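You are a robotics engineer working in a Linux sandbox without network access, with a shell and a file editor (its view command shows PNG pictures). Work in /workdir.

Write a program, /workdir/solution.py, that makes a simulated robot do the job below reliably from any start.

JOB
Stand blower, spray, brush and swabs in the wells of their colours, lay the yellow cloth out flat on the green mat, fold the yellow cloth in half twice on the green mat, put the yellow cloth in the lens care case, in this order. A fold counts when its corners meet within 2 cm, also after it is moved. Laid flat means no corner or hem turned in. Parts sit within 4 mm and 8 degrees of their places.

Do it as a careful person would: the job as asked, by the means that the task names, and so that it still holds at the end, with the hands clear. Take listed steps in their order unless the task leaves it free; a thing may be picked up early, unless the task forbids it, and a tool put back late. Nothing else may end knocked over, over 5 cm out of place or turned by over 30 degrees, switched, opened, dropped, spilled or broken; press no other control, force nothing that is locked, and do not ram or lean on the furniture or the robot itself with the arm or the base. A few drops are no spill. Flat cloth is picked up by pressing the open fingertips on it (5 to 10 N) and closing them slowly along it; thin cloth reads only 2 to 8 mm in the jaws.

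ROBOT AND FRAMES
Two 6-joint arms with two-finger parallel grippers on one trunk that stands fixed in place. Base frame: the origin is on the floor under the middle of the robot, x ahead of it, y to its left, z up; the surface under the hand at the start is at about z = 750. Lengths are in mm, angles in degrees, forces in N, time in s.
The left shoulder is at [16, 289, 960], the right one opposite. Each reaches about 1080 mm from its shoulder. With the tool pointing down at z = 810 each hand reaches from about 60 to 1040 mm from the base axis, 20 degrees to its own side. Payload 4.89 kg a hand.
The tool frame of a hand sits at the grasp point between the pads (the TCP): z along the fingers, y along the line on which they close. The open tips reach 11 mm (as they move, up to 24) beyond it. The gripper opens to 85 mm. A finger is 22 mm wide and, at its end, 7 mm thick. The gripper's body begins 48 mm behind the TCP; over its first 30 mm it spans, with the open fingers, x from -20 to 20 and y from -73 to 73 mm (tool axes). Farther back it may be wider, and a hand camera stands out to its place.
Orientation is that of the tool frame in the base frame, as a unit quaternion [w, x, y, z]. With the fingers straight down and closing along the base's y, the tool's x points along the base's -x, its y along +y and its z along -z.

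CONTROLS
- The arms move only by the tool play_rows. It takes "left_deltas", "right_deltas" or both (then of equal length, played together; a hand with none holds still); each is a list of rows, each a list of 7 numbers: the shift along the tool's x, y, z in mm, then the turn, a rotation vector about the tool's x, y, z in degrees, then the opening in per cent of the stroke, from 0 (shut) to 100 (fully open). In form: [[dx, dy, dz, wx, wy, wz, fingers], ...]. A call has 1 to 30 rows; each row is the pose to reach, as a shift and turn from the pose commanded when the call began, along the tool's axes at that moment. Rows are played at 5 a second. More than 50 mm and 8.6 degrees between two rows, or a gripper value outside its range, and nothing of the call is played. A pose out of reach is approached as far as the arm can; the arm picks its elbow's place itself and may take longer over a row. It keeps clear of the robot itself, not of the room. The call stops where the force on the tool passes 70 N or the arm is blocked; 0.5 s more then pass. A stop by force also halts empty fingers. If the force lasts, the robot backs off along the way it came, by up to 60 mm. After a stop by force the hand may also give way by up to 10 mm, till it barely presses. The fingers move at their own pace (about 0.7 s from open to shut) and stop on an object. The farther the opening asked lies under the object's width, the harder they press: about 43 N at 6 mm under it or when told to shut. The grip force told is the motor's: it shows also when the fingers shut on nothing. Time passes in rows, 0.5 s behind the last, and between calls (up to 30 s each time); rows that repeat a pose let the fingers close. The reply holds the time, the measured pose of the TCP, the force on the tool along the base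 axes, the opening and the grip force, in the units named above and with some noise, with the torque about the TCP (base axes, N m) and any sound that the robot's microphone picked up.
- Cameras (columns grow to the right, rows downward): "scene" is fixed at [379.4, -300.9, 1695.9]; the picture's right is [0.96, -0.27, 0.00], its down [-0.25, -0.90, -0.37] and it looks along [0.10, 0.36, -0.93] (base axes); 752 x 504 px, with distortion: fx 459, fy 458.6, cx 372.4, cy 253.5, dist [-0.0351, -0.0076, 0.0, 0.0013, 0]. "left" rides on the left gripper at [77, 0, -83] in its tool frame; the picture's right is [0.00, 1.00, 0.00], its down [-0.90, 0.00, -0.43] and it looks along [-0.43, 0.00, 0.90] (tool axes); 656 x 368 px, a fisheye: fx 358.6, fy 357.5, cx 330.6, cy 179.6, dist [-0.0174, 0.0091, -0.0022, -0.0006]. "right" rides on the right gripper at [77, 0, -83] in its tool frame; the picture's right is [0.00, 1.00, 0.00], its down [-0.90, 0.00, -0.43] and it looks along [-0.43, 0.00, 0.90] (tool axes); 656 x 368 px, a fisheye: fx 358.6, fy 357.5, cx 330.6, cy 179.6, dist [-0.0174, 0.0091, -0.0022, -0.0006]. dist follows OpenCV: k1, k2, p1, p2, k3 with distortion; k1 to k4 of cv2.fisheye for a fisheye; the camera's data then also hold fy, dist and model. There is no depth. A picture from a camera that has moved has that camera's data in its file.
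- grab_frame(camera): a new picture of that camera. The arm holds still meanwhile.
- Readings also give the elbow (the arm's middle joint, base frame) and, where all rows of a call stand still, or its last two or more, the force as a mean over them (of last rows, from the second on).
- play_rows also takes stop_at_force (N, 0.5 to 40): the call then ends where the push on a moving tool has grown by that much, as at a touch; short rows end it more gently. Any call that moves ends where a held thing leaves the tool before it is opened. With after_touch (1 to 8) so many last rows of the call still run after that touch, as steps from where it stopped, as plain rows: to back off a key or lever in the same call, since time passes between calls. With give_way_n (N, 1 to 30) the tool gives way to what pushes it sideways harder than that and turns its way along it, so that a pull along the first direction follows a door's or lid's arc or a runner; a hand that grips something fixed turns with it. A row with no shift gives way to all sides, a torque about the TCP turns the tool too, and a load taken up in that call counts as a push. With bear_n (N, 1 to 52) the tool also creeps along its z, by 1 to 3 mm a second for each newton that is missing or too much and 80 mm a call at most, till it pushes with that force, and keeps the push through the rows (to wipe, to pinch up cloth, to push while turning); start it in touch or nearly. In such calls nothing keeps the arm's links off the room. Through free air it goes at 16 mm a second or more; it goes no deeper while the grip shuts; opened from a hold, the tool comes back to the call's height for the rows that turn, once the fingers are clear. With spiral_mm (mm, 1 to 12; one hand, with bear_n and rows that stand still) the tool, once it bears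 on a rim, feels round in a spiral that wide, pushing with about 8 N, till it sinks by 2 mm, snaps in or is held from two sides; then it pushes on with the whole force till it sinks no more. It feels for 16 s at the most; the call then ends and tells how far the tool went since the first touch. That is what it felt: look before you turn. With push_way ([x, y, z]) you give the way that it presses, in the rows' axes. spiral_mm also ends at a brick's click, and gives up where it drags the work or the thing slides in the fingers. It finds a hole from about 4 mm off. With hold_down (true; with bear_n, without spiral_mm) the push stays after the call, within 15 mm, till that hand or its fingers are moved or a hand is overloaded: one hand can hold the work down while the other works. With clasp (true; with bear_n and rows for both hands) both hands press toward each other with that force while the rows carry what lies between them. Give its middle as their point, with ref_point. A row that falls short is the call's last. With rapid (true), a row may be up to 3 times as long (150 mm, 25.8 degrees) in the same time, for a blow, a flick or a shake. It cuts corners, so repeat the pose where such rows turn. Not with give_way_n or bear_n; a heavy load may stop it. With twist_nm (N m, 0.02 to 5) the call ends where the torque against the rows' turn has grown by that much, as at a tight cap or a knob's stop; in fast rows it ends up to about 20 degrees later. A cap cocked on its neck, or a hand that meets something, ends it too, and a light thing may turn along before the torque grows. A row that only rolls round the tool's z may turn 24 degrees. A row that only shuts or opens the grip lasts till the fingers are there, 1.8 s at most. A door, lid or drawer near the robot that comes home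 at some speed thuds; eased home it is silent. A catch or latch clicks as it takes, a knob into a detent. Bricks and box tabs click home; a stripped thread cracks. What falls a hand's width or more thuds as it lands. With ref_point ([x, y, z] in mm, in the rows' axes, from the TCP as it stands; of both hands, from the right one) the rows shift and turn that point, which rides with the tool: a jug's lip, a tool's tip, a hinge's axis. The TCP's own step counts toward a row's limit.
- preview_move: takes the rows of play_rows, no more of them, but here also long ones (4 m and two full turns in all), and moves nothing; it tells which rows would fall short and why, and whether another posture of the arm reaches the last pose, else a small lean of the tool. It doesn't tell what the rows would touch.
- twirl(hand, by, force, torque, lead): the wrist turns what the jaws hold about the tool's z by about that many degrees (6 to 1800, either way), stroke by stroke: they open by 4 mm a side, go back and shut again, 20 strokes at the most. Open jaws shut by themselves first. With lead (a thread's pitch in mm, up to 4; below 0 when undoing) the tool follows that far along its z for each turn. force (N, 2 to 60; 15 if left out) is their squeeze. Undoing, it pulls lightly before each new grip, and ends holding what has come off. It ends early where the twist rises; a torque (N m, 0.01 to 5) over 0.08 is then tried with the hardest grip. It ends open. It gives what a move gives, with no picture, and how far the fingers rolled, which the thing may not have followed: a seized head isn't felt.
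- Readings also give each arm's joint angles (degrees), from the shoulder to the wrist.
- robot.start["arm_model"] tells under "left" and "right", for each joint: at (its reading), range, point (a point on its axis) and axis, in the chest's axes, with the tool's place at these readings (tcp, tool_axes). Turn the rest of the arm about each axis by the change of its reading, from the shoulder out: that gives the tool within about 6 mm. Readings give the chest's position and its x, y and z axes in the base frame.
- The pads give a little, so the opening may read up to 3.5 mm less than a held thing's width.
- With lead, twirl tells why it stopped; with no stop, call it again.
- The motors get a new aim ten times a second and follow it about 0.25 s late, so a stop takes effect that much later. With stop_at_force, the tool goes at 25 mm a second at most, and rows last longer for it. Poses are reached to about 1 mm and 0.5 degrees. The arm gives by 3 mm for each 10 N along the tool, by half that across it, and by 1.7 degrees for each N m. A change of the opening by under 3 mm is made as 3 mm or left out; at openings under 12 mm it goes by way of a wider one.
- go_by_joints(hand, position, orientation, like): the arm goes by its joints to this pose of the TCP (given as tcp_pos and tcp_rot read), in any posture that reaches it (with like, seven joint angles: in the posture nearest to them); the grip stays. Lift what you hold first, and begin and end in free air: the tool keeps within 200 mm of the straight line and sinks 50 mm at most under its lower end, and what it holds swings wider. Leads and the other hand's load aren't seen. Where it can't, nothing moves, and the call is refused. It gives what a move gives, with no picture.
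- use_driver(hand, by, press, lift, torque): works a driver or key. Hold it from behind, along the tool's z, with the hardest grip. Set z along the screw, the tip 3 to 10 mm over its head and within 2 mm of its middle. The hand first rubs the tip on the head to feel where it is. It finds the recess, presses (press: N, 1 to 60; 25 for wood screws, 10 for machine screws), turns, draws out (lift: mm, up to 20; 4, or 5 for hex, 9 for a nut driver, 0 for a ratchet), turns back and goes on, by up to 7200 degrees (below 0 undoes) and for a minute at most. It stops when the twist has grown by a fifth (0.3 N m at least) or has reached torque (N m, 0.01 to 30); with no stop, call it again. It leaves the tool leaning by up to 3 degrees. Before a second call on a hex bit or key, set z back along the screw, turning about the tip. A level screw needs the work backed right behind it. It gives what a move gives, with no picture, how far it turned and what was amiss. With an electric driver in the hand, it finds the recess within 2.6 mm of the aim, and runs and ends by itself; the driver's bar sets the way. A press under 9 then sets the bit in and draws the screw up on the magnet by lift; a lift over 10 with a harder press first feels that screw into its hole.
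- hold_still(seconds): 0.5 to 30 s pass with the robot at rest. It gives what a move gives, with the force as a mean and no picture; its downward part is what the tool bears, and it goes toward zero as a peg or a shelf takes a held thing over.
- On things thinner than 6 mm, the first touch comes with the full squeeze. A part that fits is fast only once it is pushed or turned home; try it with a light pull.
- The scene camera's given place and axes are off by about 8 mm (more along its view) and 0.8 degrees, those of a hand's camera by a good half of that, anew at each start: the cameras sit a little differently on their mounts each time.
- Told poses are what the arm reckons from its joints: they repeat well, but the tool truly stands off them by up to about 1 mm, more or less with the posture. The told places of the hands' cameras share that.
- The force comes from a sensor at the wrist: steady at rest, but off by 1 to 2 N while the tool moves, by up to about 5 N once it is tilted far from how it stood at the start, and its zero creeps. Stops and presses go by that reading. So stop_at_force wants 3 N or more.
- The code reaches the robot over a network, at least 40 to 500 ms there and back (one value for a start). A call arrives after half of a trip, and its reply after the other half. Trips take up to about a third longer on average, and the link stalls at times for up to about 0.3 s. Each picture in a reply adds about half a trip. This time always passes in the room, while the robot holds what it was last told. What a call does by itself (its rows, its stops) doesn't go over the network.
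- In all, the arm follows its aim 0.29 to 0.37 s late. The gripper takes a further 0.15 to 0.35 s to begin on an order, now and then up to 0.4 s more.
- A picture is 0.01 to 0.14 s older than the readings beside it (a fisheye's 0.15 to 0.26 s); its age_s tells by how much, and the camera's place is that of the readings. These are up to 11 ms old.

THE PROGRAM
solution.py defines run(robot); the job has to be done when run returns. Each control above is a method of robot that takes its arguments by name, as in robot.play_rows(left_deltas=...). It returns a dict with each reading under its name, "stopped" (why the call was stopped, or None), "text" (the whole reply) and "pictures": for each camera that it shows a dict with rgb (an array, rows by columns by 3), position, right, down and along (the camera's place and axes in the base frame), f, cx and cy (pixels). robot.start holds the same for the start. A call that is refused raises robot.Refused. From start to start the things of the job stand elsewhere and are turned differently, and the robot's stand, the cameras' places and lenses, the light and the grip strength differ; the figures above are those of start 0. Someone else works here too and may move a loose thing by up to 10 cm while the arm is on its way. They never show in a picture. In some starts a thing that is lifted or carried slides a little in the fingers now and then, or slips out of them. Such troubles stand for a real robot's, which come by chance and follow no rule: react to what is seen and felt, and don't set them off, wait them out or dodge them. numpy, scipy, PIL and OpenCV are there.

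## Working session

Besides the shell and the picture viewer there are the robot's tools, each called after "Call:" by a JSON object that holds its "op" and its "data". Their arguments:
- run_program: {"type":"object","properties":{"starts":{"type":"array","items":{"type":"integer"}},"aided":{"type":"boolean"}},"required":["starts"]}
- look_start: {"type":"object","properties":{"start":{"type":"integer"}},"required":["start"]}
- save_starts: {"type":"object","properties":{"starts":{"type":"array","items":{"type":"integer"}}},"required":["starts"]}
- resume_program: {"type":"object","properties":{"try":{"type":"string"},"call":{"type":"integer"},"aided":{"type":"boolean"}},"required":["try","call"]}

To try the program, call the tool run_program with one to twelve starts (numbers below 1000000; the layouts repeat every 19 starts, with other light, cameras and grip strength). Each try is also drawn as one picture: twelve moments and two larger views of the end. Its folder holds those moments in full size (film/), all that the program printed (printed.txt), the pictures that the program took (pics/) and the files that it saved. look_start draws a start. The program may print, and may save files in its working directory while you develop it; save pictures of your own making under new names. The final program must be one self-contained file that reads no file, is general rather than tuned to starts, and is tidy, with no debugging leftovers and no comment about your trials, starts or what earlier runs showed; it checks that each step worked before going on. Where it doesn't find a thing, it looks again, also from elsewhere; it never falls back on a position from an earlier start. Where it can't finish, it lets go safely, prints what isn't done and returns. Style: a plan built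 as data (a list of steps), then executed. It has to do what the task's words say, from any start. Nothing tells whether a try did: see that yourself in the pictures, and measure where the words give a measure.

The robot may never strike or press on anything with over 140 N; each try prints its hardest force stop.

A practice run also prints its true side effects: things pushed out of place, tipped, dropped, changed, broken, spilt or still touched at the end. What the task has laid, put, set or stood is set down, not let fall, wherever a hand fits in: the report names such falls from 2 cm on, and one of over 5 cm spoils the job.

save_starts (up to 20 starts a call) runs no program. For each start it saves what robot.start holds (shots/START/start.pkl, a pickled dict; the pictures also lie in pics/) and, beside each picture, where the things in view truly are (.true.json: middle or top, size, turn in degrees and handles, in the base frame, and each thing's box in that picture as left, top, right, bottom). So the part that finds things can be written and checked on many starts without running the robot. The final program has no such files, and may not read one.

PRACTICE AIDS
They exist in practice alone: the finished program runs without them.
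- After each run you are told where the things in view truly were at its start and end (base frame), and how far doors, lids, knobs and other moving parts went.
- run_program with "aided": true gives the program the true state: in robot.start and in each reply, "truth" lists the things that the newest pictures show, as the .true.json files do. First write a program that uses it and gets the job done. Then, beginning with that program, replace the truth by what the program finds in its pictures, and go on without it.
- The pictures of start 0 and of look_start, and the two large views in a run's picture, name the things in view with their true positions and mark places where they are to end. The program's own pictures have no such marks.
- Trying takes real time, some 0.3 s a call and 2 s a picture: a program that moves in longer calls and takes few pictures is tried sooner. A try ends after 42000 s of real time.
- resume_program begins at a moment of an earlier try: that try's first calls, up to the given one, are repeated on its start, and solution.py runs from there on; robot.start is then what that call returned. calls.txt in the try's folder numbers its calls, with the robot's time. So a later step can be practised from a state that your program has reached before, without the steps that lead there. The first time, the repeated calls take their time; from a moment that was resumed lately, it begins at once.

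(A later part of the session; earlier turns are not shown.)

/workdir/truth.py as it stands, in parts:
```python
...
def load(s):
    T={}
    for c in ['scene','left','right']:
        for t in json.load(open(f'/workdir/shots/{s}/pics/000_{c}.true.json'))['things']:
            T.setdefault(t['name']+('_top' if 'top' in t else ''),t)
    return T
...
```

```bash
cd /workdir; cat dev/src/50_cloth.py
```

```text
# ---------------------------------------------------------------- handling cloth

class Spoiled(Exception):
    """The cloth is out of shape and has to be laid out anew."""


def cloth_home(bench):
    return bench.on_mat(0, -8)


def search_cloth(bench):
    """Roughly where the cloth is, from views of the whole work place."""
    plans = [Plan(view, bench.mat.middle, 650, TABLE_Z + 10, 5.0) for view in bench.overview()]
    patch = largest_patch(np.any([is_colour(p.rgb, 'yellow') & p.seen for p in plans], axis=0))
    if patch.sum() < 120:
        raise Trouble('the yellow cloth is not in sight')
    return plans[0].xy[patch].mean(axis=0)


def see_cloth(bench, near):
    """The cloth from above: with both hands' cameras where both arms reach, else with the nearer one."""
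    rig = bench.rig
    for attempt, height in enumerate((1200, 1320, 1250, 1350)):
        near = search_cloth(bench) if attempt == 2 else near
        poses = {hand: camera_over(near + [0, OUTWARD[hand] * 130], height, 0.0, 0.3 * (height - TABLE_Z)) for hand in HANDS}
        if all(rig.reaches(hand, pose) for hand, pose in poses.items()) and norm(near - bench.mat.middle) < 170:
            rig.move({hand: rig.over(hand, pose, CLEAR_Z) for hand, pose in poses.items()}, hold=2)
            views = [rig.view(hand) for hand in HANDS]
        else:
            hand = HANDS[int(near[1] < 0)]
            bench.park(other(hand))
            views = [bench.look_at(hand, near, height)]
        level = CASE_FLOOR_Z if in_case(bench, near) else MAT_Z
        cloth = find_cloth(views, near, level)
        if cloth:
            bench.cloth = cloth
            note_cloth(cloth)
            return cloth
        part = find_cloth(views[:1], near, level, whole=False)
        near = part.middle if part else near
    raise Trouble('the yellow cloth cannot be seen as a whole')


def touch_down(rig, grips, force, level=MAT_Z):
    """Presses open fingertips on the cloth."""
    def above(rise):
        return {hand: grip._replace(pos=at(grip.pos, level + tip_reach(grip.gap) + rise)) for hand, grip in grips.items()}

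    height = min(CLEAR_Z, *(rig.aim[hand].pos[2] for hand in grips))
    rig.move({hand: rig.over(hand, pose, height) for hand, pose in above(45).items()})
    rig.move({hand: [pose] for hand, pose in above(7).items()}, step=20, hold=1)
    rig.move({hand: [rig.aim[hand]] for hand in grips}, hold=5, bear_n=force)


def shut_on_cloth(rig, hands, force):
    """Shuts the pressing fingers slowly and lifts them a little; True if each hand has cloth."""
    try:
        rig.move({hand: [rig.changed(hand, gap=rig.aim[hand].gap * k / 4) for k in (3, 2, 1, 0)] for hand in hands},
                 bear_n=force)
        rig.move({hand: [rig.changed(hand, 14)] for hand in hands}, hold=2)
    except Slipped:
        return False
    note('PINCH', [rig.width(hand) for hand in hands])
    return all(rig.pinches(hand) for hand in hands)


def pinch(rig, grips, level=MAT_Z):
    touch_down(rig, grips, 7, level)
    if shut_on_cloth(rig, grips, 7):
        return True
    release(rig, grips, 40, level)
    return False


def release(rig, hands, gap, level=MAT_Z):
    """Lets cloth go with the fingertips just over it, and rises."""
    rig.move({hand: [rig.changed(hand, pos=at(rig.aim[hand].pos, level + 27))] for hand in hands}, step=15)
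    rig.move({hand: [rig.changed(hand, gap=gap)] for hand in hands}, hold=2)
    rig.move({hand: [rig.changed(hand, 25), rig.changed(hand, 70)] for hand in hands}, step=25)


def give_up_hold(bench):
    """After a slip or a stop: lays on the mat what a hand still holds, and clears the hands."""
    rig = bench.rig
    holders = [hand for hand in HANDS if rig.pinches(hand)]
    for hand in HANDS:
        if hand not in holders[:1]:
            rig.go(hand, rig.changed(hand, gap=40.0), hold=1)
            bench.park(hand)
    for hand in holders[:1]:
        try:
            rig.go(hand, *rig.over(hand, rig.changed(hand, pos=at(bench.on_mat(60, 0), 830), lean=(0.0, 0.0)), 1000), step=30)
        except Slipped:
            pass
        release(rig, [hand], 40)


def together(*stations):
    """Paths for each hand from a row of poses for all of them."""
    return {hand: [station[hand] for station in stations] for hand in stations[0]}


# ---------------------------------------------------------------- laying the cloth flat

def free_grip(bench, xy, gap, *later):
    """A hand and a pose to pinch at a place, from which it also reaches some later places."""
    rig = bench.rig
    options = [(hand, Pose(at(xy, CLEAR_Z), yaw, gap)) for hand in HANDS for yaw in (0.0, 45.0, -45.0, 90.0, -90.0)]
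    options = [(hand, pose) for hand, pose in options
               if all(rig.reaches(hand, pose._replace(pos=at(p, CLEAR_Z))) for p in (xy, *later))]
    if not options:
        raise Trouble('the yellow cloth is out of reach')
    return max(options, key=lambda o: min(hand_clearance(bench, xy, o[1].yaw), 30) - 0.01 * abs(o[1].yaw)
               + 0.001 * OUTWARD[o[0]] * xy[1])


def inside_point(cloth, way, depth=22):
    """The place well inside the outline that lies farthest along a direction."""
    contour = cloth.outline.astype(np.float32)
    places = cloth.middle + grid((180, 4), (180, 4))
    depths = np.array([cv2.pointPolygonTest(contour, place, True) for place in places.tolist()])
    places = places[depths >= min(depth, depths.max())]
    return places[(places @ way).argmax()]


def tow(bench, cloth):
    """Draws the cloth by its leading end on to the middle of the mat."""
    rig = bench.rig
    shift = cloth_home(bench) - cloth.outline.mean(axis=0)
    xy = inside_point(cloth, shift)
    hand, grip = free_grip(bench, xy, 44.0, xy + shift)
    bench.park(other(hand))
    if not pinch(rig, {hand: grip}):
        return cloth.middle
    rig.go(hand, rig.changed(hand, pos=at(xy + shift * 0.1, 800)), rig.changed(hand, pos=at(xy + shift, 795)), step=20)
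    release(rig, [hand], 50)
    return cloth_home(bench)


def hang_out(bench, cloth, choice):
    """Lifts the cloth by one place so that it falls open, and trails it on to the mat."""
    rig = bench.rig
    boxed = in_case(bench, cloth.middle)
    corners = sorted(cloth.corners, key=trueness, reverse=True)
    if boxed or not corners:
        xy = inside_point(cloth, bench.case.middle - cloth.middle, 45)
    else:
        corner = corners[choice % len(corners)]
        xy = corner.tip + unit(corner.inward) * 22
    start, end = bench.on_mat(-20, -170), bench.on_mat(-20, 110)
    hand, grip = free_grip(bench, xy, 36.0, start, end)
    bench.park(other(hand))
    if not pinch(rig, {hand: grip}, CASE_FLOOR_Z if boxed else MAT_Z):
        return cloth.middle
    stations = [(xy, 1130), (start, 1130), (start, 1080), (end, 800)]
    rig.go(hand, *[rig.changed(hand, pos=at(*station)) for station in stations], step=25)
    release(rig, [hand], 42)
    return cloth_home(bench)


def trueness(corner):
    """How likely a pointed place is one of the cloth's own corners, not the end of a fold."""
    return np.exp(-((corner.angle - 85) / 45) ** 2) / (1 + max(corner.rise - 0.5, 0) / 3)


def hem_grips(bench, first, second, lay):
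    """Grips on the two ends of a hem that will lead along the heading `lay`, and the turn that this takes."""
    outward = heading(second.tip - first.tip) - 90
    turn = wrap(lay - outward)
    ends = dict(zip(HANDS, (second, first) if unit(lay)[0] > 0 else (first, second)))
    grips = {}
    for hand, corner in ends.items():
        square = outward + (135 if corner is first else -135)
        skew = np.clip(wrap(corner.inward - square), -30, 30)
        depth = 21 if corner.angle > 65 else 30
        grips[hand] = Pose(at(corner.tip + unit(corner.inward) * depth, CLEAR_Z),
                           bench.mat.angle - 90 * OUTWARD[hand] - turn + skew, 34.0)
    apart = norm(grips['left'].pos - grips['right'].pos)
    fits = abs(turn) < 115 and apart > 115 and all(bench.rig.reaches(hand, grip) for hand, grip in grips.items())
    return (grips, turn) if fits else None


def best_hem(bench, cloth, tried):
    """The grips, turn and laying direction for the two corners that most likely end one hem."""
    options = []
    for first, second in itertools.permutations(cloth.corners, 2):
        chord = second.tip - first.tip
        if norm(chord) > CLOTH_SIDE + 14:
            continue
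        beyond = cloth.outline.take(first.index + np.arange((second.index - first.index) % len(cloth.outline)), axis=0, mode='wrap')
        skews = [wrap(first.inward - heading(chord) - 45), wrap(second.inward - heading(chord) - 135)]
        merit = (trueness(first) + trueness(second) + ramp(norm(chord), 150, 240) + ramp(norm(chord), 228, 240) / 2
                 - 4 * max(area_of(beyond), 0) / cloth.area - np.abs(skews).sum() / 120
                 - sum(norm(first.tip - a) + norm(second.tip - b) < 70 for a, b in tried))
        for way, cost in ((0, 0.0), (180, 0.25)):
            lay = bench.mat.angle + way
            if found := hem_grips(bench, first, second, lay):
                options.append((merit - cost - abs(found[1]) / 600, *found, lay, (first.tip, second.tip)))
    note('hems', [(round(float(o[0]), 2), int(o[2]), int(o[3]), np.int32(o[4]).tolist()) for o in sorted(options, key=lambda o: -o[0])[:4]])
    return max(options, key=lambda option: option[0], default=None)


def spread(bench, grips, turn, lay):
    """Lifts the pinched hem, draws it taut and trails the cloth out over the mat."""
    rig = bench.rig
    home, way = cloth_home(bench), unit(lay)
    begin = {hand: rig.aim[hand] for hand in HANDS}
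    middle, span = (begin['left'].pos + begin['right'].pos)[:2] / 2, norm(begin['left'].pos - begin['right'].pos)
    across = bench.mat.angle + 90

    def holding(xy, z, apart, share=1.0):
        side = unit(across - turn * (1 - share)) * apart / 2
        return {hand: Pose(at(xy + OUTWARD[hand] * side, z),
                           share * (across - 90 - 90 * OUTWARD[hand]) + (1 - share) * begin[hand].yaw, 0.0) for hand in HANDS}

    hanging, slack = home - way * 60, min(span, 185)
    rig.move(together(*[holding(middle + (hanging - middle) * k, 830 + 240 * k, span + (slack - span) * k, k)
                        for k in np.linspace(0, 1, 7)]), step=35, hold=2)
    rig.move(together(holding(hanging, 1070, 330)), step=4, stop_at_force=3)
    span = norm(rig.pos('left') - rig.pos('right')) - 3
    note('TAUT', span, rig.width('left'), rig.width('right'))
    if not all(rig.pinches(hand) for hand in HANDS):
        raise Slipped('the yellow cloth')
    end = home + way * (CLOTH_SIDE / 2 - 15)
    if way[0] > 0:      # over the table's front edge, which combs the cloth out
        back = home - way * (MAT_SIZE[0] / 2 + 25)
        stations = [(hanging, 1070), (back, 1060), (back, 830), (back + way * 40, 800), (end - way * 30, 790)]
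    else:
        back = home - way * 185
        while not all(rig.reaches(hand, pose) for hand, pose in holding(back, 1030, span).items()):
            back = back + way * 10
        stations = [(hanging, 1070), (back, 1030), (back + way * 15, 995), (back + way * 60, 975), (end - way * 45, 800)]
    rig.move(together(*[holding(xy, z, span) for xy, z in stations], holding(end, 783, span)), step=25)
    release(rig, HANDS, 40)


def lay_flat(bench):
    near = bench.cloth.middle if bench.cloth else bench.heap.mean(axis=0) if len(bench.heap) else search_cloth(bench)
    tried, stale, widest = [], 0, 0.0
    for attempt in range(ROUNDS):
        cloth = see_cloth(bench, near)
        on_mat = box_distance(cloth.outline, bench.mat.middle, MAT_SIZE, bench.mat.angle).max() < 4
        if is_flat(cloth) and on_mat:
            return
        stale, widest = (0, cloth.area) if cloth.area > 1.04 * widest else (stale + 1, widest)
        near = cloth_home(bench)
        try:
            if in_case(bench, cloth.middle):
                near = hang_out(bench, cloth, attempt)
            elif norm(cloth.outline.mean(axis=0) - near) > 110:
                near = tow(bench, cloth)
            elif stale < 4 and (hem := best_hem(bench, cloth, tried)):
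                _, grips, turn, lay, ends = hem
                tried = tried[-1:] + [ends]
                if pinch(bench.rig, grips):
                    spread(bench, grips, turn, lay)
            else:
                near, stale, widest = hang_out(bench, cloth, attempt), 0, 0.0
        except (Slipped, Blocked):
            give_up_hold(bench)
    raise Trouble('the yellow cloth does not lie flat')


# ---------------------------------------------------------------- folding

def box_corner(cloth, x, y):
    return cloth.middle + turned(cloth.size / 2 * [x, y], cloth.angle)


def lay_down(rig, hands, way, end, hang, level, gap):
    """Lowers hanging cloth so that it trails behind the hands, whose middle stops over `end`."""
    begin = {hand: rig.aim[hand] for hand in hands}
    middle = np.mean([pose.pos[:2] for pose in begin.values()], axis=0)

    def holding(back, rise):
        return {hand: pose._replace(pos=at(pose.pos[:2] + end - way * back - middle, level + 24 + rise))
                for hand, pose in begin.items()}

    run = hang + (50 if level == MAT_Z else 12)
    height = begin[hands[0]].pos[2] - level - 24
    rig.move(together(holding(run, max(height, hang + 15)), holding(run, hang + 15)), step=25, hold=3)
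    rig.move(together(holding(run - 10, hang - 6), holding(run - hang + 8, 22), holding(0, 9)), step=15)
    release(rig, hands, gap, level + (0 if level == MAT_Z else 3))


def fold_once(bench):
    """Lifts the cloth by the middles of its side hems, so that it hangs in half, and lays it down."""
    rig = bench.rig
    for _ in range(3):
        cloth = bench.cloth
        if not is_flat(cloth):
            raise Spoiled
        grips = {hand: Pose(at(box_corner(cloth, 0, OUTWARD[hand] * 0.87), CLEAR_Z), cloth.angle - 90 * OUTWARD[hand], 40.0)
                 for hand in HANDS}
        rig.move({hand: rig.over(hand, grip, CLEAR_Z) for hand, grip in grips.items()}, hold=2)
        for hand in HANDS:
            close = find_cloth([rig.view(hand)], cloth.middle, whole=False, half=200)
            ends = [corner_near(close, box_corner(cloth, x, OUTWARD[hand]), 16) for x in (-1, 1)]
            if None in ends:
                break
            along = unit(cloth.angle)
            grips[hand] = grips[hand]._replace(
                pos=grips[hand].pos + at(along * (along @ ((ends[0].tip + ends[1].tip) / 2 - grips[hand].pos[:2])), 0))
        else:
            if pinch(rig, grips):
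                break
        see_cloth(bench, cloth.middle)
    else:
        raise Spoiled
    middle = (rig.aim['left'].pos + rig.aim['right'].pos) / 2
    rig.move({hand: [rig.changed(hand, pos=at(rig.aim[hand].pos, 905))] for hand in HANDS}, step=25)
    lay_down(rig, HANDS, unit(cloth.angle), bench.on_mat(55, -4), 112, MAT_Z, 30)
    strip = see_cloth(bench, cloth_home(bench))
    if not is_strip(strip):
        raise Spoiled


def is_strip(cloth):
    return (np.abs(cloth.size - [CLOTH_SIDE / 2, CLOTH_SIDE]) < [14, 16]).all() and cloth.area > 0.86 * cloth.size.prod()


def is_packet(cloth):
    return (np.abs(cloth.size - CLOTH_SIDE / 2) < 24).all() and cloth.area > 0.8 * cloth.size.prod()


def edge_along(cloth, start, way):
    """Where a line from a place inside the cloth crosses its outline."""
    offsets = cloth.outline - start
    ahead = offsets[(offsets @ way > 0) & (np.abs(cross(way, offsets)) < 9)] @ way
    return start + way * np.median(ahead) if len(ahead) else None


def scoop(rig, hand, edge, inward, yaw, gap, bite, tilt, slide, drift, force):
    """Takes all layers at an edge: one finger presses on them, the other sweeps in along the mat."""
    xy = edge + inward * (bite - gap / 2 - tip_reach(gap) * np.sin(np.radians(tilt[0])))
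    touch_down(rig, {hand: Pose(at(xy, CLEAR_Z), yaw, gap, inward * tilt[0])}, force)
    begin = rig.aim[hand]
    slid = begin._replace(pos=begin.pos + at(inward * slide, 0))
    tilted = slid._replace(pos=slid.pos - at(inward * 0.4 * (tilt[1] - tilt[0]), 0), lean=begin.lean + inward * (tilt[1] - tilt[0]))
    rows = [between(begin, slid, k) for k in np.arange(1, slide // 3 + 1) / (slide // 3)] + [tilted] * 2 if slide else []
    rows += [tilted._replace(pos=tilted.pos + at(inward * drift * k / 4, 0), gap=gap - (gap - 16) * k / 4)
             for k in (1, 1, 2, 2, 3, 3, 4, 4)] if drift else []
    if rows:
        rig.go(hand, *rows, bear_n=force)
    spy(rig, hand)
    try:
        rig.go(hand, *[rig.changed(hand, gap=g) for g in (27.0, 18.0, 9.0, 0.0) if g < rig.aim[hand].gap - 3], bear_n=force)
        pressed = rig.width(hand)
        rig.go(hand, rig.changed(hand, 12), hold=2)
    except Slipped:
        return False
    note('SCOOP', pressed, rig.width(hand))
    return rig.pinches(hand)


def fold_again(bench):
    """Takes both layers at the strip's right end and carries them over on to its left end."""
    rig, hand = bench.rig, 'right'
    for attempt in range(4):
        strip = bench.cloth
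        if not is_strip(strip):
            raise Spoiled
        bench.park(other(hand))
        along, across = unit(strip.angle + 90), unit(strip.angle)
        corner = box_corner(strip, -1, -1)
        rig.go(hand, *rig.over(hand, Pose(at(corner + across * 47 + along * 10, 860), strip.angle, 36.0), 860), hold=2)
        close = find_cloth([rig.view(hand)], corner, whole=False, half=150)
        tip = corner_near(close, corner, 20)
        edge = tip and edge_along(close, tip.tip + across * 45 + along * 30, -along)
        if edge is not None:
            if scoop(rig, hand, edge, along, strip.angle, *scoop_variant(attempt)) and carry_over(bench, hand, strip, tip.tip):
                if not is_packet(see_cloth(bench, box_corner(strip, 0, 0.5))):
                    raise Spoiled
                return
            release(rig, [hand], 44)
        see_cloth(bench, strip.middle)
    raise Spoiled


def carry_over(bench, hand, strip, tip):
    """Carries the held end over; where the lower layer has stayed behind, it is brought back instead."""
    rig = bench.rig
    along, across = unit(strip.angle + 90), unit(strip.angle)
    begin = rig.aim[hand]
    beside = across * (across @ (begin.pos[:2] - tip))

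    def arch(target, angles):
        return [begin._replace(pos=at(begin.pos[:2] + (target - begin.pos[:2]) * (1 - np.cos(t)) / 2, 791 + 69 * np.sin(t)),
                               lean=-along * 30 * max(2 * t / np.pi - 1, 0)) for t in np.radians(angles)]

    goal = box_corner(strip, -1, 1)
    rig.go(hand, *arch(goal + beside, [20, 40, 60, 75]), step=15, hold=2)
    aim = rig.aim[hand]
    view = rig.view(hand)
    rig.aim[hand] = aim
    bared = tip + across * 16 + along * 12 + turned(grid((10, 2), (8, 2)), strip.angle)
    left_behind = view.sample(is_colour(view.rgb, 'yellow').astype(np.float32), np.column_stack([bared, np.full(len(bared), MAT_Z)]))
    note('BEHIND', left_behind.mean()); ct('arch')
    if left_behind.mean() > 0.4:
        rig.go(hand, *arch(goal + beside, [60, 40, 20, 0]), rig.changed(hand, pos=begin.pos - at(along * 8, 6)), step=15)
        return False
    seen = corner_near(find_cloth([view], goal, whole=False, half=150), goal, 25)
    goal = seen.tip if seen else goal
    note('goal', goal, seen is not None)
    rig.go(hand, *arch(goal + beside - along * 3, [90, 110, 130, 150, 165, 180]), step=12, hold=2)
    spy(rig, hand); ct('down')
    rig.go(hand, rig.changed(hand, gap=32.0), hold=2)
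    away = rig.changed(hand, pos=rig.aim[hand].pos + at(along * 18, 27))
    rig.go(hand, away, away._replace(pos=away.pos + [0, 0, 45], lean=(0.0, 0.0)), step=20)
    return True


# ---------------------------------------------------------------- packing

def tray_way(bench, hand, yaw, outward):
    """The heading along which the folded cloth is best trailed into the tray, and the hand's yaw for it."""
    tray = on_case(bench.case, TRAY_MIDDLE)
    options = []
    for way in bench.case.angle + np.arange(0, 360, 90):
        for turned_yaw in bench.rig.yaws(hand, tray, yaw + way - outward, 360):
            places = [tray + unit(way) * s for s in (-70, 40)]
            if all(bench.rig.reaches(hand, Pose(at(xy, 1000), turned_yaw, 0.0)) for xy in places):
                room = min(hand_clearance(bench, xy, turned_yaw) for xy in places)
                options.append((min(room, 25) - 0.05 * abs(turned_yaw - yaw), way, turned_yaw))
    if not options:
        raise Trouble('the lens care case is out of reach')
    return max(options)[1:]


def pack(bench):
    """Takes the folded cloth by its last fold, all layers at once, and trails it into the tray."""
    rig, hand = bench.rig, 'left'
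    bench.park(other(hand))
    locate_case(bench, hand)
    for _ in range(3):
        packet = bench.cloth
        if not is_packet(packet):
            raise Spoiled
        inward = unit(packet.angle + 90)
        expected = box_corner(packet, 0, -1)
        rig.go(hand, *rig.over(hand, Pose(at(expected + inward * 10, CLEAR_Z), packet.angle, 36.0), CLEAR_Z), hold=2)
        close = find_cloth([rig.view(hand)], expected, whole=False, half=150)
        edge = close and edge_along(close, expected + inward * 30, -inward)
        if edge is not None and norm(edge - expected) < 10 and corner_near(close, box_corner(packet, -1, -1), 15):
            if scoop(rig, hand, edge, inward, packet.angle, *pack_variant()):
                break
            release(rig, [hand], 44)
        see_cloth(bench, packet.middle)
        bench.park(other(hand))
    else:
        raise Spoiled
    way, yaw = tray_way(bench, hand, rig.aim[hand].yaw, packet.angle - 90)
    tray = on_case(bench.case, TRAY_MIDDLE)
    lifted = rig.changed(hand, pos=at(edge + inward * 70, 900), lean=(0.0, 0.0))
    rig.go(hand, lifted, lifted._replace(pos=at(lifted.pos, 1000)), lifted._replace(pos=at(tray, 1000), yaw=yaw), step=25, hold=2)
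    case = locate_case(bench, hand, rig.view(hand))
    ct('hang')
    lay_down(rig, [hand], unit(way), on_case(case, TRAY_MIDDLE) + unit(way) * 38, 98, CASE_FLOOR_Z, 30)
    if not is_packed(bench):
        raise Spoiled


def is_packed(bench):
    bench.park('right')
    tray = on_case(bench.case, TRAY_MIDDLE)
    view = bench.look_at('left', tray, 1080)
    case = locate_case(bench, 'left', view)
    bench.cloth = packet = find_cloth([view], tray, CASE_FLOOR_Z) or see_cloth(bench, tray)
    note_cloth(packet)
    return is_packet(packet) and box_distance(packet.outline, on_case(case, TRAY_MIDDLE), TRAY_SIZE, case.angle).max() < 0
```

```bash
cd /workdir; cat dev/devhooks.py dev/e12.py dev/mk.sh dev/lg.sh; ls runs | tail -15; ls runs/017_start0 | head -30
```

```text
# ---- dev hooks
import os, pickle, time, traceback
np.set_printoptions(precision=2, suppress=True, linewidth=250, legacy='1.25')
T0 = time.time()
DEV = {'calls': 0, 't': 0, 'log': None, 'truth': None}
def note(*a):
    if DEV['log']: print(f"[{DEV['calls']} {DEV['t']:.1f}|{time.time()-T0:.0f}]", *[round(float(x), 2) if isinstance(x, (float, np.floating)) else x for x in a], file=DEV['log'], flush=True)
class Spy:
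    def __init__(s, r): s.r = r; s.start = r.start; s.Refused = r.Refused; DEV['log'] = open('log.txt', 'w'); DEV['truth'] = r.start.get('truth')
    def __getattr__(s, n):
        def f(**k):
            rep = getattr(s.r, n)(**k); DEV['calls'] += 1; DEV['t'] = rep.get('time_s', DEV['t'])
            if 'truth' in rep: DEV['truth'] = rep['truth']
            return rep
        return f
_view = Rig.view
def _spyview(s, camera):
    v = _view(s, camera); note('view', camera)
    pickle.dump({'pic': dict(v.picture), 'mount': s.mounts.get(camera), 'gap': s.width(camera) if camera in HANDS else 85., 'aim': {h: tuple(s.aim[h]) for h in HANDS}, 'truth': DEV['truth']}, open(f"v{DEV['calls']:03d}_{camera}.pkl", 'wb'))
    return v
Rig.view = _spyview
def truth(name, top=False):
    for t in DEV['truth'] or []:
        if t['name'] == name and ('top' in t) == top: return t
def ct(tag=''):
    t = truth('yellow cloth')
    if t is None: return None
    oc = np.array(t['own_corners']); note('TRUE', tag, oc.astype(int).tolist(), 'open', t['lies_open'], 'top', t['top_z'], 'sides', norm(oc - np.roll(oc, -1, 0)).round().tolist()); return oc
def save_state(b, tag):
    d = {k: v for k, v in b.__dict__.items() if k != 'rig'}
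    d = {k: (('Spot', tuple(v)) if isinstance(v, Spot) else ('Cloth', tuple(v._replace(corners=[tuple(c) for c in v.corners]))) if isinstance(v, Cloth) else [i.name for i in v] if k == 'stood' else v) for k, v in d.items()}
    pickle.dump({'bench': d, 'mounts': b.rig.mounts, 'aim': {h: tuple(b.rig.aim[h]) for h in HANDS}, 'shoulder': b.rig.shoulder, 'readings': {k: v for k, v in b.rig.readings.items() if k != 'pictures'}}, open(f"state_{tag}.pkl", 'wb')); note('STATE', tag)
def load_state(robot, path):
    d = pickle.load(open(path, 'rb')); r = robot.start
    robot.start = {**d['readings'], **r}
    b = Bench(robot)
    for k, v in d['bench'].items():
        setattr(b, k, Spot(*v[1]) if isinstance(v, tuple) and v[0] == 'Spot' else Cloth(*v[1])._replace(corners=[Corner(*c) for c in v[1][1]]) if isinstance(v, tuple) and v[0] == 'Cloth' else [i for i in ITEMS if i.name in v] if k == 'stood' else v)
    b.rig.mounts = d['mounts']; b.rig.aim = {h: Pose(*d['aim'][h]) for h in HANDS}
    return b
START = int(os.getcwd().split('start')[-1].split('_')[0]) if 'start' in os.getcwd() else -1
ROUNDS = 8
def note_cloth(c):
    oc = ct('seen')
    note('outline', 'area', c.area / CLOTH_SIDE**2, c.middle, c.size, c.angle, [(k.tip.astype(int).tolist(), int(k.angle), round(float(k.rise), 1), -1 if oc is None else int(norm(oc[:, :2] - k.tip).min())) for k in c.corners])
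def spy(rig, h):
    aim = rig.aim[h]; rig.view(h); rig.aim[h] = aim
VAR = (START // 19) % 4
def scoop_variant(attempt):
    v = (VAR + attempt) % 4; note('SV', v)
    return [(36., 28, (3, 3), 14, 0, 8), (44., 37, (3, 3), 18, 0, 7), (36., 34, (0, 4), 14, 8, 8), (44., 38, (3, 3), 6, 14, 7)][v]
def pack_variant():
    return (36., 28, (4, 4), 0, [10, 16][VAR % 2], 4)
def run(robot):
    b = Bench(Spy(robot)); rig = b.rig
    try:
        survey(b); save_state(b, 'survey')
        for it in ITEMS:
            try: stand_item(b, it); note('DONE', it.name)
            except Trouble as e: note('FAILED', e); print(e); b.loose.pop(it.name, None)
        make_room(b); save_state(b, 'room')
        for cycle in range(2):
            try:
                for f in (lay_flat, fold_once, fold_again, pack):
                    f(b); note('DONE', f.__name__); save_state(b, f.__name__ + str(cycle))
                break
            except Spoiled: note('SPOILED', f.__name__); print('spoiled', f.__name__)
            except (Slipped, Blocked) as e: note('SPOILED', f.__name__, e); print('slip', f.__name__); give_up_hold(b)
            if f is pack or DEV['t'] > 480: break
        case_back(b); b.park(*HANDS)
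    except Exception: note(traceback.format_exc()); print('exception')
#!/bin/bash
cd /workdir/dev; cat src/*.py devhooks.py > lib.py
if [ $# -gt 0 ]; then cat lib.py "$@" > ../solution.py; fi
#!/bin/bash
# lg.sh RUN START [pattern]
grep -v "move None" /workdir/runs/$1_start$2/log.txt | grep -v "\] view" | sed 's/the force on the tool changed by as much as was asked; the commanded pose now lies on the row.s line, as far along as the tool got/TOUCH/; s/array//g; s/np.float64//g; s/  */ /g' | grep -E "${3:-.}" | cut -c1-${4:-230}
014_start64
015_start64
016_start64
017_start0
017_start16
017_start21
017_start27
017_start32
017_start44
017_start48
017_start5
017_start53
017_start61
017_start68
017_start74
calls.txt
film
film.png
log.txt
pics
printed.txt
solution.py
state_room.pkl
state_survey.pkl
v014_right.pkl
v016_right.pkl
v021_right.pkl
v028_right.pkl
v030_right.pkl
v033_left.pkl
v035_left.pkl
v040_left.pkl
v047_left.pkl
v049_left.pkl
v051_left.pkl
v056_left.pkl
v062_left.pkl
v064_left.pkl
v066_left.pkl
v071_left.pkl
v078_left.pkl
v080_left.pkl
v082_left.pkl
v083_scene.pkl
v085_left.pkl
```

```bash
cd /workdir; for s in 0 5 16 27; do echo "=== $s"; sed -n '1,/STATE room/p' runs/017_start$s/log.txt | grep -v "move None" | grep -v "\] view" | grep -vE "mounts| case | well " | sed 's/the force on the tool changed by as much as was asked; the commanded pose now lies on the row.s line, as far along as the tool got/TOUCH/; s/array//g; s/np.float64//g; s/  */ /g' | cut -c1-190 | head -60; done
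```

```text
=== 0
[11 17.6|110] item blower [ 425.84 -238.11] 0.46
[11 17.6|112] item spray [ 511.84 -295.11] 0.78
[11 17.6|114] item brush [ 510.84 -174.11] 0.8
[11 17.6|116] item swabs [ 446.84 -330.11] 0.57
[11 17.6|116] STATE survey
[14 42.8|191] item blower [ 424.45 -239.34] 0.68
[16 45.4|201] item blower [ 424.72 -238.77] 0.71
[23 64.8|281] move stopped in row 7 (right hand): TOUCH {'stop_at_force': 5} ('right', ([515.7, 341.9, 825.3]), ([-0.4, -0.1, -1.1]), 43.2)
[23 64.8|281] depth 2.7
[24 83.3|366] spiral 16.1 [ -6.62 2.9 -25.1 ] time_s: 83.3 | left_tcp_pos: [339.2, 519.1, 1030.4] | left_tcp_rot: [-0.001, 0.003, 1.0, 0.001] | left_contact_force: [-1.0, -0.5, -0.9] | left_
[28 89.2|384] item blower [507.72 344.1 ] 0.69
[28 89.2|384] stands [-5.66 2.8 ]
[30 96.4|401] item blower [508.31 341.79] 0.6
[30 96.4|401] stands [0.83 2.43]
[30 96.4|401] DONE blower
[33 108.2|430] item spray [ 510.87 -296.3 ] 0.8
[35 110.7|439] item spray [ 513.28 -294.33] 0.84
[42 130.4|517] move stopped in row 6 (left hand): TOUCH {'stop_at_force': 5} ('left', ([556.5, 344.7, 821.7]), ([-1.1, 0.2, -1.6]), 29.4)
[42 130.4|517] depth 3.3
[43 133.7|531] move stopped in row 3 (left hand): it sank and bears again, or is held from two sides; the commanded pose is now the measured one {'bear_n': 9, 'spiral_mm': 5} ('left', ([555.
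[43 133.7|531] spiral 16.9 [ -0.96 1.43 -25.9 ] time_s: 133.7 | left_tcp_pos: [555.9, 345.6, 808.1] | left_tcp_rot: [0.002, -0.013, 1.0, -0.009] | left_contact_force: [-0.2, -0.3, 0.1] | lef
[47 139.9|552] item spray [554.86 344.17] 0.72
[47 139.9|552] stands [0.11 0.04]
[47 139.9|552] DONE spray
[49 144.9|568] item brush [ 509.8 -173.68] 0.84
[51 147.4|577] item brush [ 509.25 -173.32] 0.74
[58 166.9|647] move stopped in row 11 (left hand): TOUCH {'stop_at_force': 5} ('left', ([601.8, 345.8, 805.7]), ([ 1. , -0.2, 0.5]), 21.8)
[58 166.9|647] depth 16.3
[62 172.8|672] item brush [597.42 343.77] 0.91
[62 172.8|672] stands [-1.75 2.88]
[62 172.8|672] DONE brush
[64 179.3|689] item swabs [ 447.2 -331.31] 0.51
[66 182.0|698] item swabs [ 446.11 -329.9 ] 0.62
[73 201.8|780] move stopped in row 6 (left hand): TOUCH {'stop_at_force': 5} ('left', ([645.3, 346.5, 816.7]), ([-0.9, -0.2, -1.4]), 25.9)
[73 201.8|780] depth 3.3
[74 220.5|880] spiral 16.8 [ -7.57 4.73 -25.8 ] time_s: 220.5 | left_tcp_pos: [637.8, 350.8, 803.2] | left_tcp_rot: [0.003, -0.026, 1.0, 0.0] | left_contact_force: [1.3, 3.8, 5.9] | left_mea
[78 226.6|907] item swabs [650.37 338.07] 0.28
[78 226.6|907] stands [-3.22 2.88]
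[78 226.6|907] DONE swabs
[83 234.7|932] shift [ 0. 110.] 110.26
[95 261.6|1025] STATE room
=== 5
[11 13.6|83] item blower [ 535. -199.] 0.55
[11 13.6|87] item spray [ 615. -149.] 0.78
[11 13.6|92] item brush [ 591. -216.] 0.8
[11 13.6|96] item swabs [ 610. -385.] 0.81
[11 13.6|97] STATE survey
[14 38.4|171] item blower [ 536.36 -199.21] 0.59
[16 40.3|179] item blower [ 533.49 -201.19] 0.7
[23 57.7|249] move stopped in row 11 (left hand): TOUCH {'stop_at_force': 5} ('left', ([562. , 406.8, 811.4]), ([0.3, 1.4, 0. ]), 43.5)
[23 57.7|249] depth 16.6
[27 62.1|266] item blower [559.48 406.73] 0.74
[27 62.1|266] stands [0.97 0.71]
[27 62.1|266] DONE blower
[29 66.6|283] item spray [ 616.05 -148.98] 0.76
[31 68.4|290] item spray [ 616.21 -149.41] 0.9
[38 85.4|352] move stopped in row 11 (left hand): TOUCH {'stop_at_force': 5} ('left', ([609.7, 421.4, 808.3]), ([ 0.2, 1.2, -0.6]), 29.7)
[38 85.4|352] depth 16.7
[42 90.4|367] item spray [607.51 422.11] 0.72
[42 90.4|367] stands [-1.05 -0.07]
[42 90.4|367] DONE spray
[44 95.3|381] item brush [ 592.04 -217.18] 0.9
[46 97.1|387] item brush [ 593.28 -215.59] 0.85
[53 112.6|461] move stopped in row 3 (left hand): TOUCH {'stop_at_force': 5} ('left', ([653.3, 435.5, 843.3]), ([ 1.8, -3.4, 3. ]), 21.9)
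[53 112.6|461] depth -21.3
[54 129.7|544] spiral -19.7 [ 1.63 5.02 10.7 ] time_s: 129.7 | left_tcp_pos: [653.1, 440.9, 841.7] | left_tcp_rot: [-0.002, -0.162, 0.987, -0.01] | left_contact_force: [1.0, -7.1, 6.0] | lef
[63 141.8|604] move stopped in row 2 (left hand): TOUCH {'stop_at_force': 5} ('left', ([641.5, 479.4, 840.9]), ([ 2.9, -0.6, 1.4]), 22.5)
[63 141.8|604] depth -18.9
[64 159.1|686] spiral -17.0 [-2.55 -0.65 8. ] time_s: 159.1 | left_tcp_pos: [636.1, 479.5, 839.0] | left_tcp_rot: [-0.001, -0.156, 0.988, -0.001] | left_contact_force: [0.5, 1.4, 6.6] | left
[66 164.1|711] move stopped in row 17 (left hand): the held thing left the tool; the commanded pose is now the measured one {} ('left', ([605.9, 135. , 814.5]), ([0.2, 1. , 0. ]), 14.4)
[73 176.2|757] item brush [730. 210.] 0.24
[73 176.2|760] item swabs [ 610. -386.] 0.8
[79 193.0|816] item brush [731. 209.] 0.24
[79 193.0|819] item swabs [ 610. -386.] 0.8
[85 209.9|871] item brush [731. 209.] 0.26
[85 209.9|874] item swabs [ 609. -386.] 0.82
[88 222.5|907] item brush [730.58 186.09] 0.39
[90 224.7|913] item brush [730.13 186.82] 0.34
[92 226.5|919] item brush [731.4 187.19] 0.33
[98 237.3|947] item brush [730.19 184.77] 0.37
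[100 239.1|953] item brush [729.48 186.34] 0.34
[106 249.7|976] item brush [730.59 184.52] 0.37
[108 251.5|982] item brush [726.59 205.85] 0.29
[110 253.9|988] item brush [729.33 183.73] 0.41
[112 256.3|996] item brush [729.31 186.69] 0.36
[114 258.1|1002] item brush [727.64 184.97] 0.4
[120 268.6|1030] item brush [731.99 185.01] 0.38
[122 270.4|1038] item brush [729.04 184.4 ] 0.35
[128 281.0|1062] item brush [730.55 183.97] 0.37
[130 282.8|1068] item brush [729.51 185.93] 0.33
[134 291.8|1087] FAILED the brush does not stand in its well
[137 298.5|1104] item swabs [ 608.48 -386.03] 0.64
[139 300.5|1110] item swabs [ 611.56 -386.17] 0.76
[144 312.6|1158] move stopped in row 6 (right hand): TOUCH {'stop_at_force': 4} ('right', ([593.6, 1.7, 800.2]), ([ 0.3, -0.1, -0.3]), 25.5)
[149 324.1|1203] item swabs [ 459. -134.] 0.0
[155 335.4|1244] item brush [731. 208.] 0.25
[155 335.4|1247] item swabs [ 139. -544.] 0.0
[161 352.3|1294] item brush [731. 210.] 0.25
[161 352.3|1297] item swabs [ 139. -544.] 0.0
[167 369.1|1343] item brush [731. 209.] 0.25
[167 369.1|1346] item swabs [ 139. -544.] 0.0
[173 386.0|1393] item brush [732. 210.] 0.25
=== 16
[11 13.8|82] item blower [ 589. -203.] 0.52
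[11 13.8|92] item spray [ 668. -205.] 0.77
[11 13.8|99] item brush [ 669. -489.] 0.69
[11 13.8|107] item swabs [ 625. -326.] 0.63
[11 13.8|107] STATE survey
[14 39.4|187] item blower [ 590.31 -201.53] 0.54
[16 41.3|195] item blower [ 589.86 -201.29] 0.71
[23 59.3|272] move stopped in row 12 (left hand): TOUCH {'stop_at_force': 5} ('left', ([792.5, 244.1, 810.8]), ([0.3, 0.1, 0.8]), 43.7)
[23 59.3|272] depth 17.2
[27 63.9|289] item blower [792.79 244.4 ] 0.57
[27 63.9|289] stands [-3.68 0.53]
[27 63.9|289] DONE blower
[29 68.0|305] item spray [ 668.71 -203.98] 0.89
[31 69.9|313] item spray [ 668.66 -203.68] 0.85
[35 80.3|353] move stopped in row 14 (left hand): the held thing left the tool; the commanded pose is now the measured one {} ('left', ([721.9, 175.5, 844.3]), ([ 0.1, 0. , -0.2]), 22.8)
[42 92.5|392] item spray [661. 105.] 0.27
[42 92.5|395] item brush [ 670. -487.] 0.78
[42 92.5|398] item swabs [ 626. -326.] 0.72
[45 109.7|438] item spray [657.85 105.81] 0.3
[47 111.7|445] item spray [659.59 105.01] 0.27
[49 113.5|452] item spray [655.3 104.47] 0.32
[51 115.2|458] item spray [665.62 98.14] 0.32
[53 117.5|465] item spray [661.56 104.96] 0.29
[55 119.7|473] item spray [632.84 118.37] 0.23
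[61 131.9|516] item spray [662. 103.] 0.27
[61 131.9|519] item brush [ 670. -489.] 0.79
[61 131.9|523] item swabs [ 625. -325.] 0.69
[64 148.6|573] item spray [660.29 105.72] 0.26
[66 150.6|581] item spray [656.4 105.28] 0.33
[68 152.5|587] item spray [647.96 108.7 ] 0.34
[70 154.3|593] item spray [662.43 98.73] 0.33
[72 156.1|599] item spray [652.08 106.13] 0.31
[74 158.3|605] item spray [665.4 104.98] 0.3
[76 160.3|612] item spray [658.58 104.04] 0.3
[78 162.1|620] item spray [661.24 104.71] 0.3
[80 163.9|628] item spray [656.08 104.81] 0.32
[82 165.7|634] item spray [655.74 104.91] 0.33
[88 176.6|665] item spray [659.34 106.47] 0.28
[90 178.4|670] item spray [660.99 103.34] 0.31
[92 180.3|677] item spray [659.14 105.82] 0.31
[98 190.8|711] item spray [650.01 108.07] 0.25
[100 192.8|717] item spray [657.77 107.23] 0.36
[102 194.6|724] item spray [658.94 106.49] 0.29
[104 196.4|731] item spray [656.59 106.33] 0.3
[106 198.2|738] item spray [656.21 106.04] 0.33
[112 208.4|773] item spray [640.58 122.85] 0.18
[112 208.4|773] FAILED the spray does not stand in its well
[115 215.7|795] item brush [ 670.08 -488.35] 0.91
[117 217.5|803] item brush [ 668.46 -487.99] 0.77
[122 230.8|856] move stopped in row 6 (right hand): TOUCH {'stop_at_force': 4} ('right', ([643.6, -47.7, 802.8]), ([0. , 0.3, 1.4]), 21.6)
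[127 242.4|892] item brush [647. -46.] 0.87
[129 244.2|900] item brush [645.64 -46.01] 0.86
[136 259.6|954] move stopped in row 8 (left hand): TOUCH {'stop_at_force': 5} ('left', ([698.4, 236.6, 816. ]), ([ 1.3, 0.3, -0.5]), 21.6)
[136 259.6|954] depth 6.0
[137 278.5|1040] spiral 19.3 [ 6.53 3.95 -28.3 ] time_s: 278.5 | left_tcp_pos: [704.3, 241.3, 802.7] | left_tcp_rot: [-0.003, -0.056, 0.998, 0.005] | left_contact_force: [-2.7, 8.2, 7.3] | l
[141 284.3|1059] item brush [699.77 242.35] 0.87
[141 284.3|1059] stands [5.47 5.95]
[143 286.9|1068] item brush [698.77 244.88] 0.89
[143 286.9|1068] stands [-2.39 4.82]
[151 300.1|1105] item spray [645. 177.] 0.23
=== 27
[11 13.4|78] item blower [ 434.18 -194.34] 0.66
[11 13.4|88] item spray [ 386.18 -276.34] 0.8
[11 13.4|99] item brush [ 414.18 -355.34] 0.86
[11 13.4|104] item swabs [ 521.18 -439.34] 0.81
[11 13.4|105] STATE survey
[14 39.8|186] item blower [ 434.07 -193.82] 0.77
[16 41.5|193] item blower [ 434.11 -194.37] 0.79
[23 56.8|255] move stopped in row 10 (right hand): TOUCH {'stop_at_force': 5} ('right', ([447.5, 159.8, 813.1]), ([0.1, 0.3, 1.2]), 43.5)
[23 56.8|255] depth 14.9
[27 61.0|273] item blower [446.33 160.5 ] 0.63
[27 61.0|273] stands [ 0.05 -0.35]
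[27 61.0|273] DONE blower
[29 64.8|286] item spray [ 386.67 -277.14] 0.94
[31 66.4|293] item spray [ 387.49 -276.75] 0.95
[38 82.2|352] move stopped in row 9 (right hand): TOUCH {'stop_at_force': 5} ('right', ([440.8, 209.7, 814.2]), ([0.3, 0.3, 1.3]), 29.7)
[38 82.2|352] depth 10.8
[39 89.1|383] move stopped in row 3 (right hand): it sank and bears again, or is held from two sides; the commanded pose is now the measured one {'bear_n': 9, 'spiral_mm': 5} ('right', ([442
[39 89.1|383] spiral 11.0 [ 2.25 1.54 -20. ] time_s: 89.1 | left_tcp_pos: [339.6, 519.9, 1029.6] | left_tcp_rot: [-0.003, -0.002, 1.0, -0.002] | left_contact_force: [-0.5, -0.1, -0.3] | left
[44 96.5|412] move stopped in row 10 (right hand): TOUCH {'stop_at_force': 5} ('right', ([441.9, 209.4, 813.8]), ([0.3, 0.5, 0.5]), 29.7)
[44 96.5|412] depth 11.2
[45 113.8|507] spiral 11.5 [ 0.58 -3.69 -20.5 ] time_s: 113.8 | left_tcp_pos: [339.6, 519.9, 1029.5] | left_tcp_rot: [-0.003, -0.002, 1.0, -0.002] | left_contact_force: [-0.5, 0.0, -0.3] | l
[50 121.0|541] move stopped in row 8 (right hand): TOUCH {'stop_at_force': 5} ('right', ([440.8, 203.7, 817.9]), ([0.6, 0.8, 0.8]), 29.7)
[50 121.0|541] depth 7.1
[51 138.3|626] spiral 6.9 [ 0.12 -5.98 -15.9 ] time_s: 138.3 | left_tcp_pos: [339.6, 520.0, 1029.5] | left_tcp_rot: [-0.003, -0.002, 1.0, -0.002] | left_contact_force: [-0.4, 0.5, 0.0] | lef
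[54 144.2|654] move stopped in row 4 (right hand): TOUCH {'stop_at_force': 4} ('right', ([438.7, -5.8, 812.5]), ([0. , 0.4, 0.6]), 29.7)
[58 148.9|670] item spray [438.18 -6.34] 0.91
[60 150.5|676] item spray [439.42 -7.62] 0.97
[71 170.2|763] move stopped in row 11 (right hand): TOUCH {'stop_at_force': 5} ('right', ([438.4, 195.1, 808.1]), ([ 0. , -0.2, 0.8]), 29.7)
[71 170.2|763] depth 16.9
[75 175.1|777] item spray [438.31 196.34] 0.77
[75 175.1|777] stands [ 0.07 -0.49]
[75 175.1|777] DONE spray
[77 179.4|790] item brush [ 412.89 -355.65] 0.95
[79 181.1|796] item brush [ 412.85 -356.24] 0.94
[86 198.3|867] move stopped in row 10 (right hand): TOUCH {'stop_at_force': 5} ('right', ([430.1, 239.3, 806.7]), ([ 0.6, -0.2, 0.5]), 21.9)
[86 198.3|867] depth 15.3
[90 203.4|882] item brush [429.17 242.14] 0.92
[90 203.4|882] stands [ 0.02 -1.59]
[90 203.4|882] DONE brush
[92 208.3|896] item swabs [ 520.73 -438.36] 0.89
[94 210.1|902] item swabs [ 520.7 -439.13] 0.91
[102 229.5|963] move stopped in row 11 (right hand): TOUCH {'stop_at_force': 5} ('right', ([421.8, 283.1, 804.7]), ([0.6, 0.5, 0.8]), 26.1)
[102 229.5|963] depth 15.3
[106 234.0|980] item swabs [420.94 291.64] 0.41
[106 234.0|980] stands [1.39 7.06]
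[108 237.7|992] item swabs [423.53 279.32] 0.81
[108 237.7|992] stands [-2.01 -6.36]
[116 250.9|1031] item swabs [ 896.18 -506.34] 0.06
[122 262.8|1065] item swabs [ 891.18 -503.34] 0.06
[128 274.8|1098] item swabs [ 896.18 -506.34] 0.06
[134 286.8|1132] item swabs [ 894.18 -506.34] 0.06
[140 298.7|1172] item swabs [ 896.18 -506.34] 0.06
[146 310.6|1211] item swabs [ 892.18 -503.34] 0.06
[152 322.4|1253] item swabs [ 894.18 -506.34] 0.06
[152 322.4|1253] FAILED the swabs does not stand in its well
[158 334.1|1291] shift [ 0. 105.] 105.0
[170 355.2|1382] STATE room
```

```bash
cd /workdir; python3 - <<'E'
import pickle,glob,numpy as np
d=pickle.load(open('runs/017_start0/v021_right.pkl','rb'))
for t in d['truth']: print(t)
print(d['aim'])
E
cat dev/mont.py dev/crop.py
```

```text
{'name': 'lens care case', 'centre': [581.0, 244.0, 766.0], 'size': [200.0, 275.0, 28.0], 'yaw': -1.0, 'tilt': 1, 'foot_top_z': [750.0, 781.0]}
{'name': 'orange air blower', 'centre': [512.0, 297.0, 844.0], 'size': [44.0, 44.0, 98.0], 'yaw': 156.0, 'tilt': 0, 'foot_top_z': [795.0, 893.0]}
{'name': 'blue spray bottle', 'centre': [510.0, -295.0, 791.0], 'size': [30.0, 30.0, 83.0], 'yaw': 121.0, 'tilt': 0, 'foot_top_z': [750.0, 833.0]}
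{'name': 'green lens brush', 'centre': [509.0, -173.0, 794.0], 'size': [23.0, 23.0, 88.0], 'yaw': -173.0, 'tilt': 0, 'foot_top_z': [750.0, 838.0]}
{'name': 'purple swab tube', 'centre': [445.0, -330.0, 787.0], 'size': [28.0, 28.0, 74.0], 'yaw': 134.0, 'tilt': 0, 'foot_top_z': [750.0, 824.0]}
{'name': 'yellow cloth', 'centre': [618.0, -223.0, 764.0], 'corners': [[720.0, -211.0, 751.0], [588.0, -128.0, 754.0], [543.0, -328.0, 751.0], [633.0, -334.0, 758.0]], 'top_z': 800.0, 'own_corners': [[629.0, -134.0, 751.0], [566.0, -193.0, 751.0], [543.0, -328.0, 751.0], [720.0, -211.0, 751.0]], 'lies_open': 0.39}
{'name': 'green mat', 'top': [544.0, 60.0, 752.0], 'size': [320.0, 296.0], 'yaw': -90.0}
{'name': 'lens care case', 'top': [580.0, 206.0, 757.0], 'size': [188.0, 188.0], 'yaw': -1.0}
{'name': 'remote control', 'centre': [770.0, 500.0, 759.0], 'size': [46.0, 175.0, 17.0], 'yaw': -6.0, 'tilt': 0, 'foot_top_z': [750.0, 767.0]}
{'name': 'folded orange t-shirt', 'centre': [258.0, 790.0, 771.0], 'size': [189.0, 229.0, 21.0], 'yaw': 1.0, 'tilt': 0, 'foot_top_z': [758.0, 783.0]}
{'name': 'folded orange t-shirt', 'centre': [255.0, 781.0, 750.0], 'size': [189.0, 229.0, 21.0], 'yaw': -1.0, 'tilt': 0, 'foot_top_z': [738.0, 762.0]}
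{'left': (array([ 340.,  520., 1030.]), np.float64(0.0), np.float64(85.0), array([0., 0.])), 'right': (array([513.8, 296.4, 851.3]), np.float64(179.1978721880666), np.float64(37.0), array([0.0008021 , 0.11458591]))}
import sys,glob,cv2,numpy as np,pickle,os
def rd(f):
    if f.endswith('.pkl'): return pickle.load(open(f,'rb'))['pic']['rgb'][:,:,::-1].copy()
    return cv2.imread(f)
def mont(files,out='/tmp/m.jpg',cols=3,w=656):
    ims=[]
    for f in files:
        im=rd(f) if isinstance(f,str) else f
        im=cv2.resize(im,(w,int(im.shape[0]*w/im.shape[1])),interpolation=cv2.INTER_AREA if w<im.shape[1] else cv2.INTER_CUBIC)
        if isinstance(f,str): cv2.putText(im,os.path.basename(f)[:-4],(4,16),0,.55,(255,255,255),2)
        ims.append(im)
    rows=[]
    for i in range(0,len(ims),cols):
        r=ims[i:i+cols];h=max(a.shape[0] for a in r);R=np.zeros((h,w*cols,3),np.uint8)
        for j,a in enumerate(r):R[:a.shape[0],j*w:(j+1)*w]=a
        rows.append(R)
    cv2.imwrite(out,np.vstack(rows),[1,90])
if __name__=='__main__':
    mont(sys.argv[3:],cols=int(sys.argv[1]),w=int(sys.argv[2]))
# crop.py COLS files: finger region of hand pictures (pkl)
import sys,pickle,cv2,numpy as np
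ims=[]
for f in sys.argv[2:]:
    im=pickle.load(open(f,'rb'))['pic']['rgb'][130:368,210:450].copy(); im=cv2.resize(im,None,fx=1.25,fy=1.25); cv2.putText(im,f.split('/')[-2][:3]+' '+f.split('/')[-1][:4],(3,14),0,.5,(255,255,255),1); ims.append(im)
c=int(sys.argv[1]); ims+=[ims[0]*0]*(-len(ims)%c)
cv2.imwrite('/tmp/m.jpg',np.vstack([np.hstack(ims[i:i+c]) for i in range(0,len(ims),c)])[...,::-1])
```

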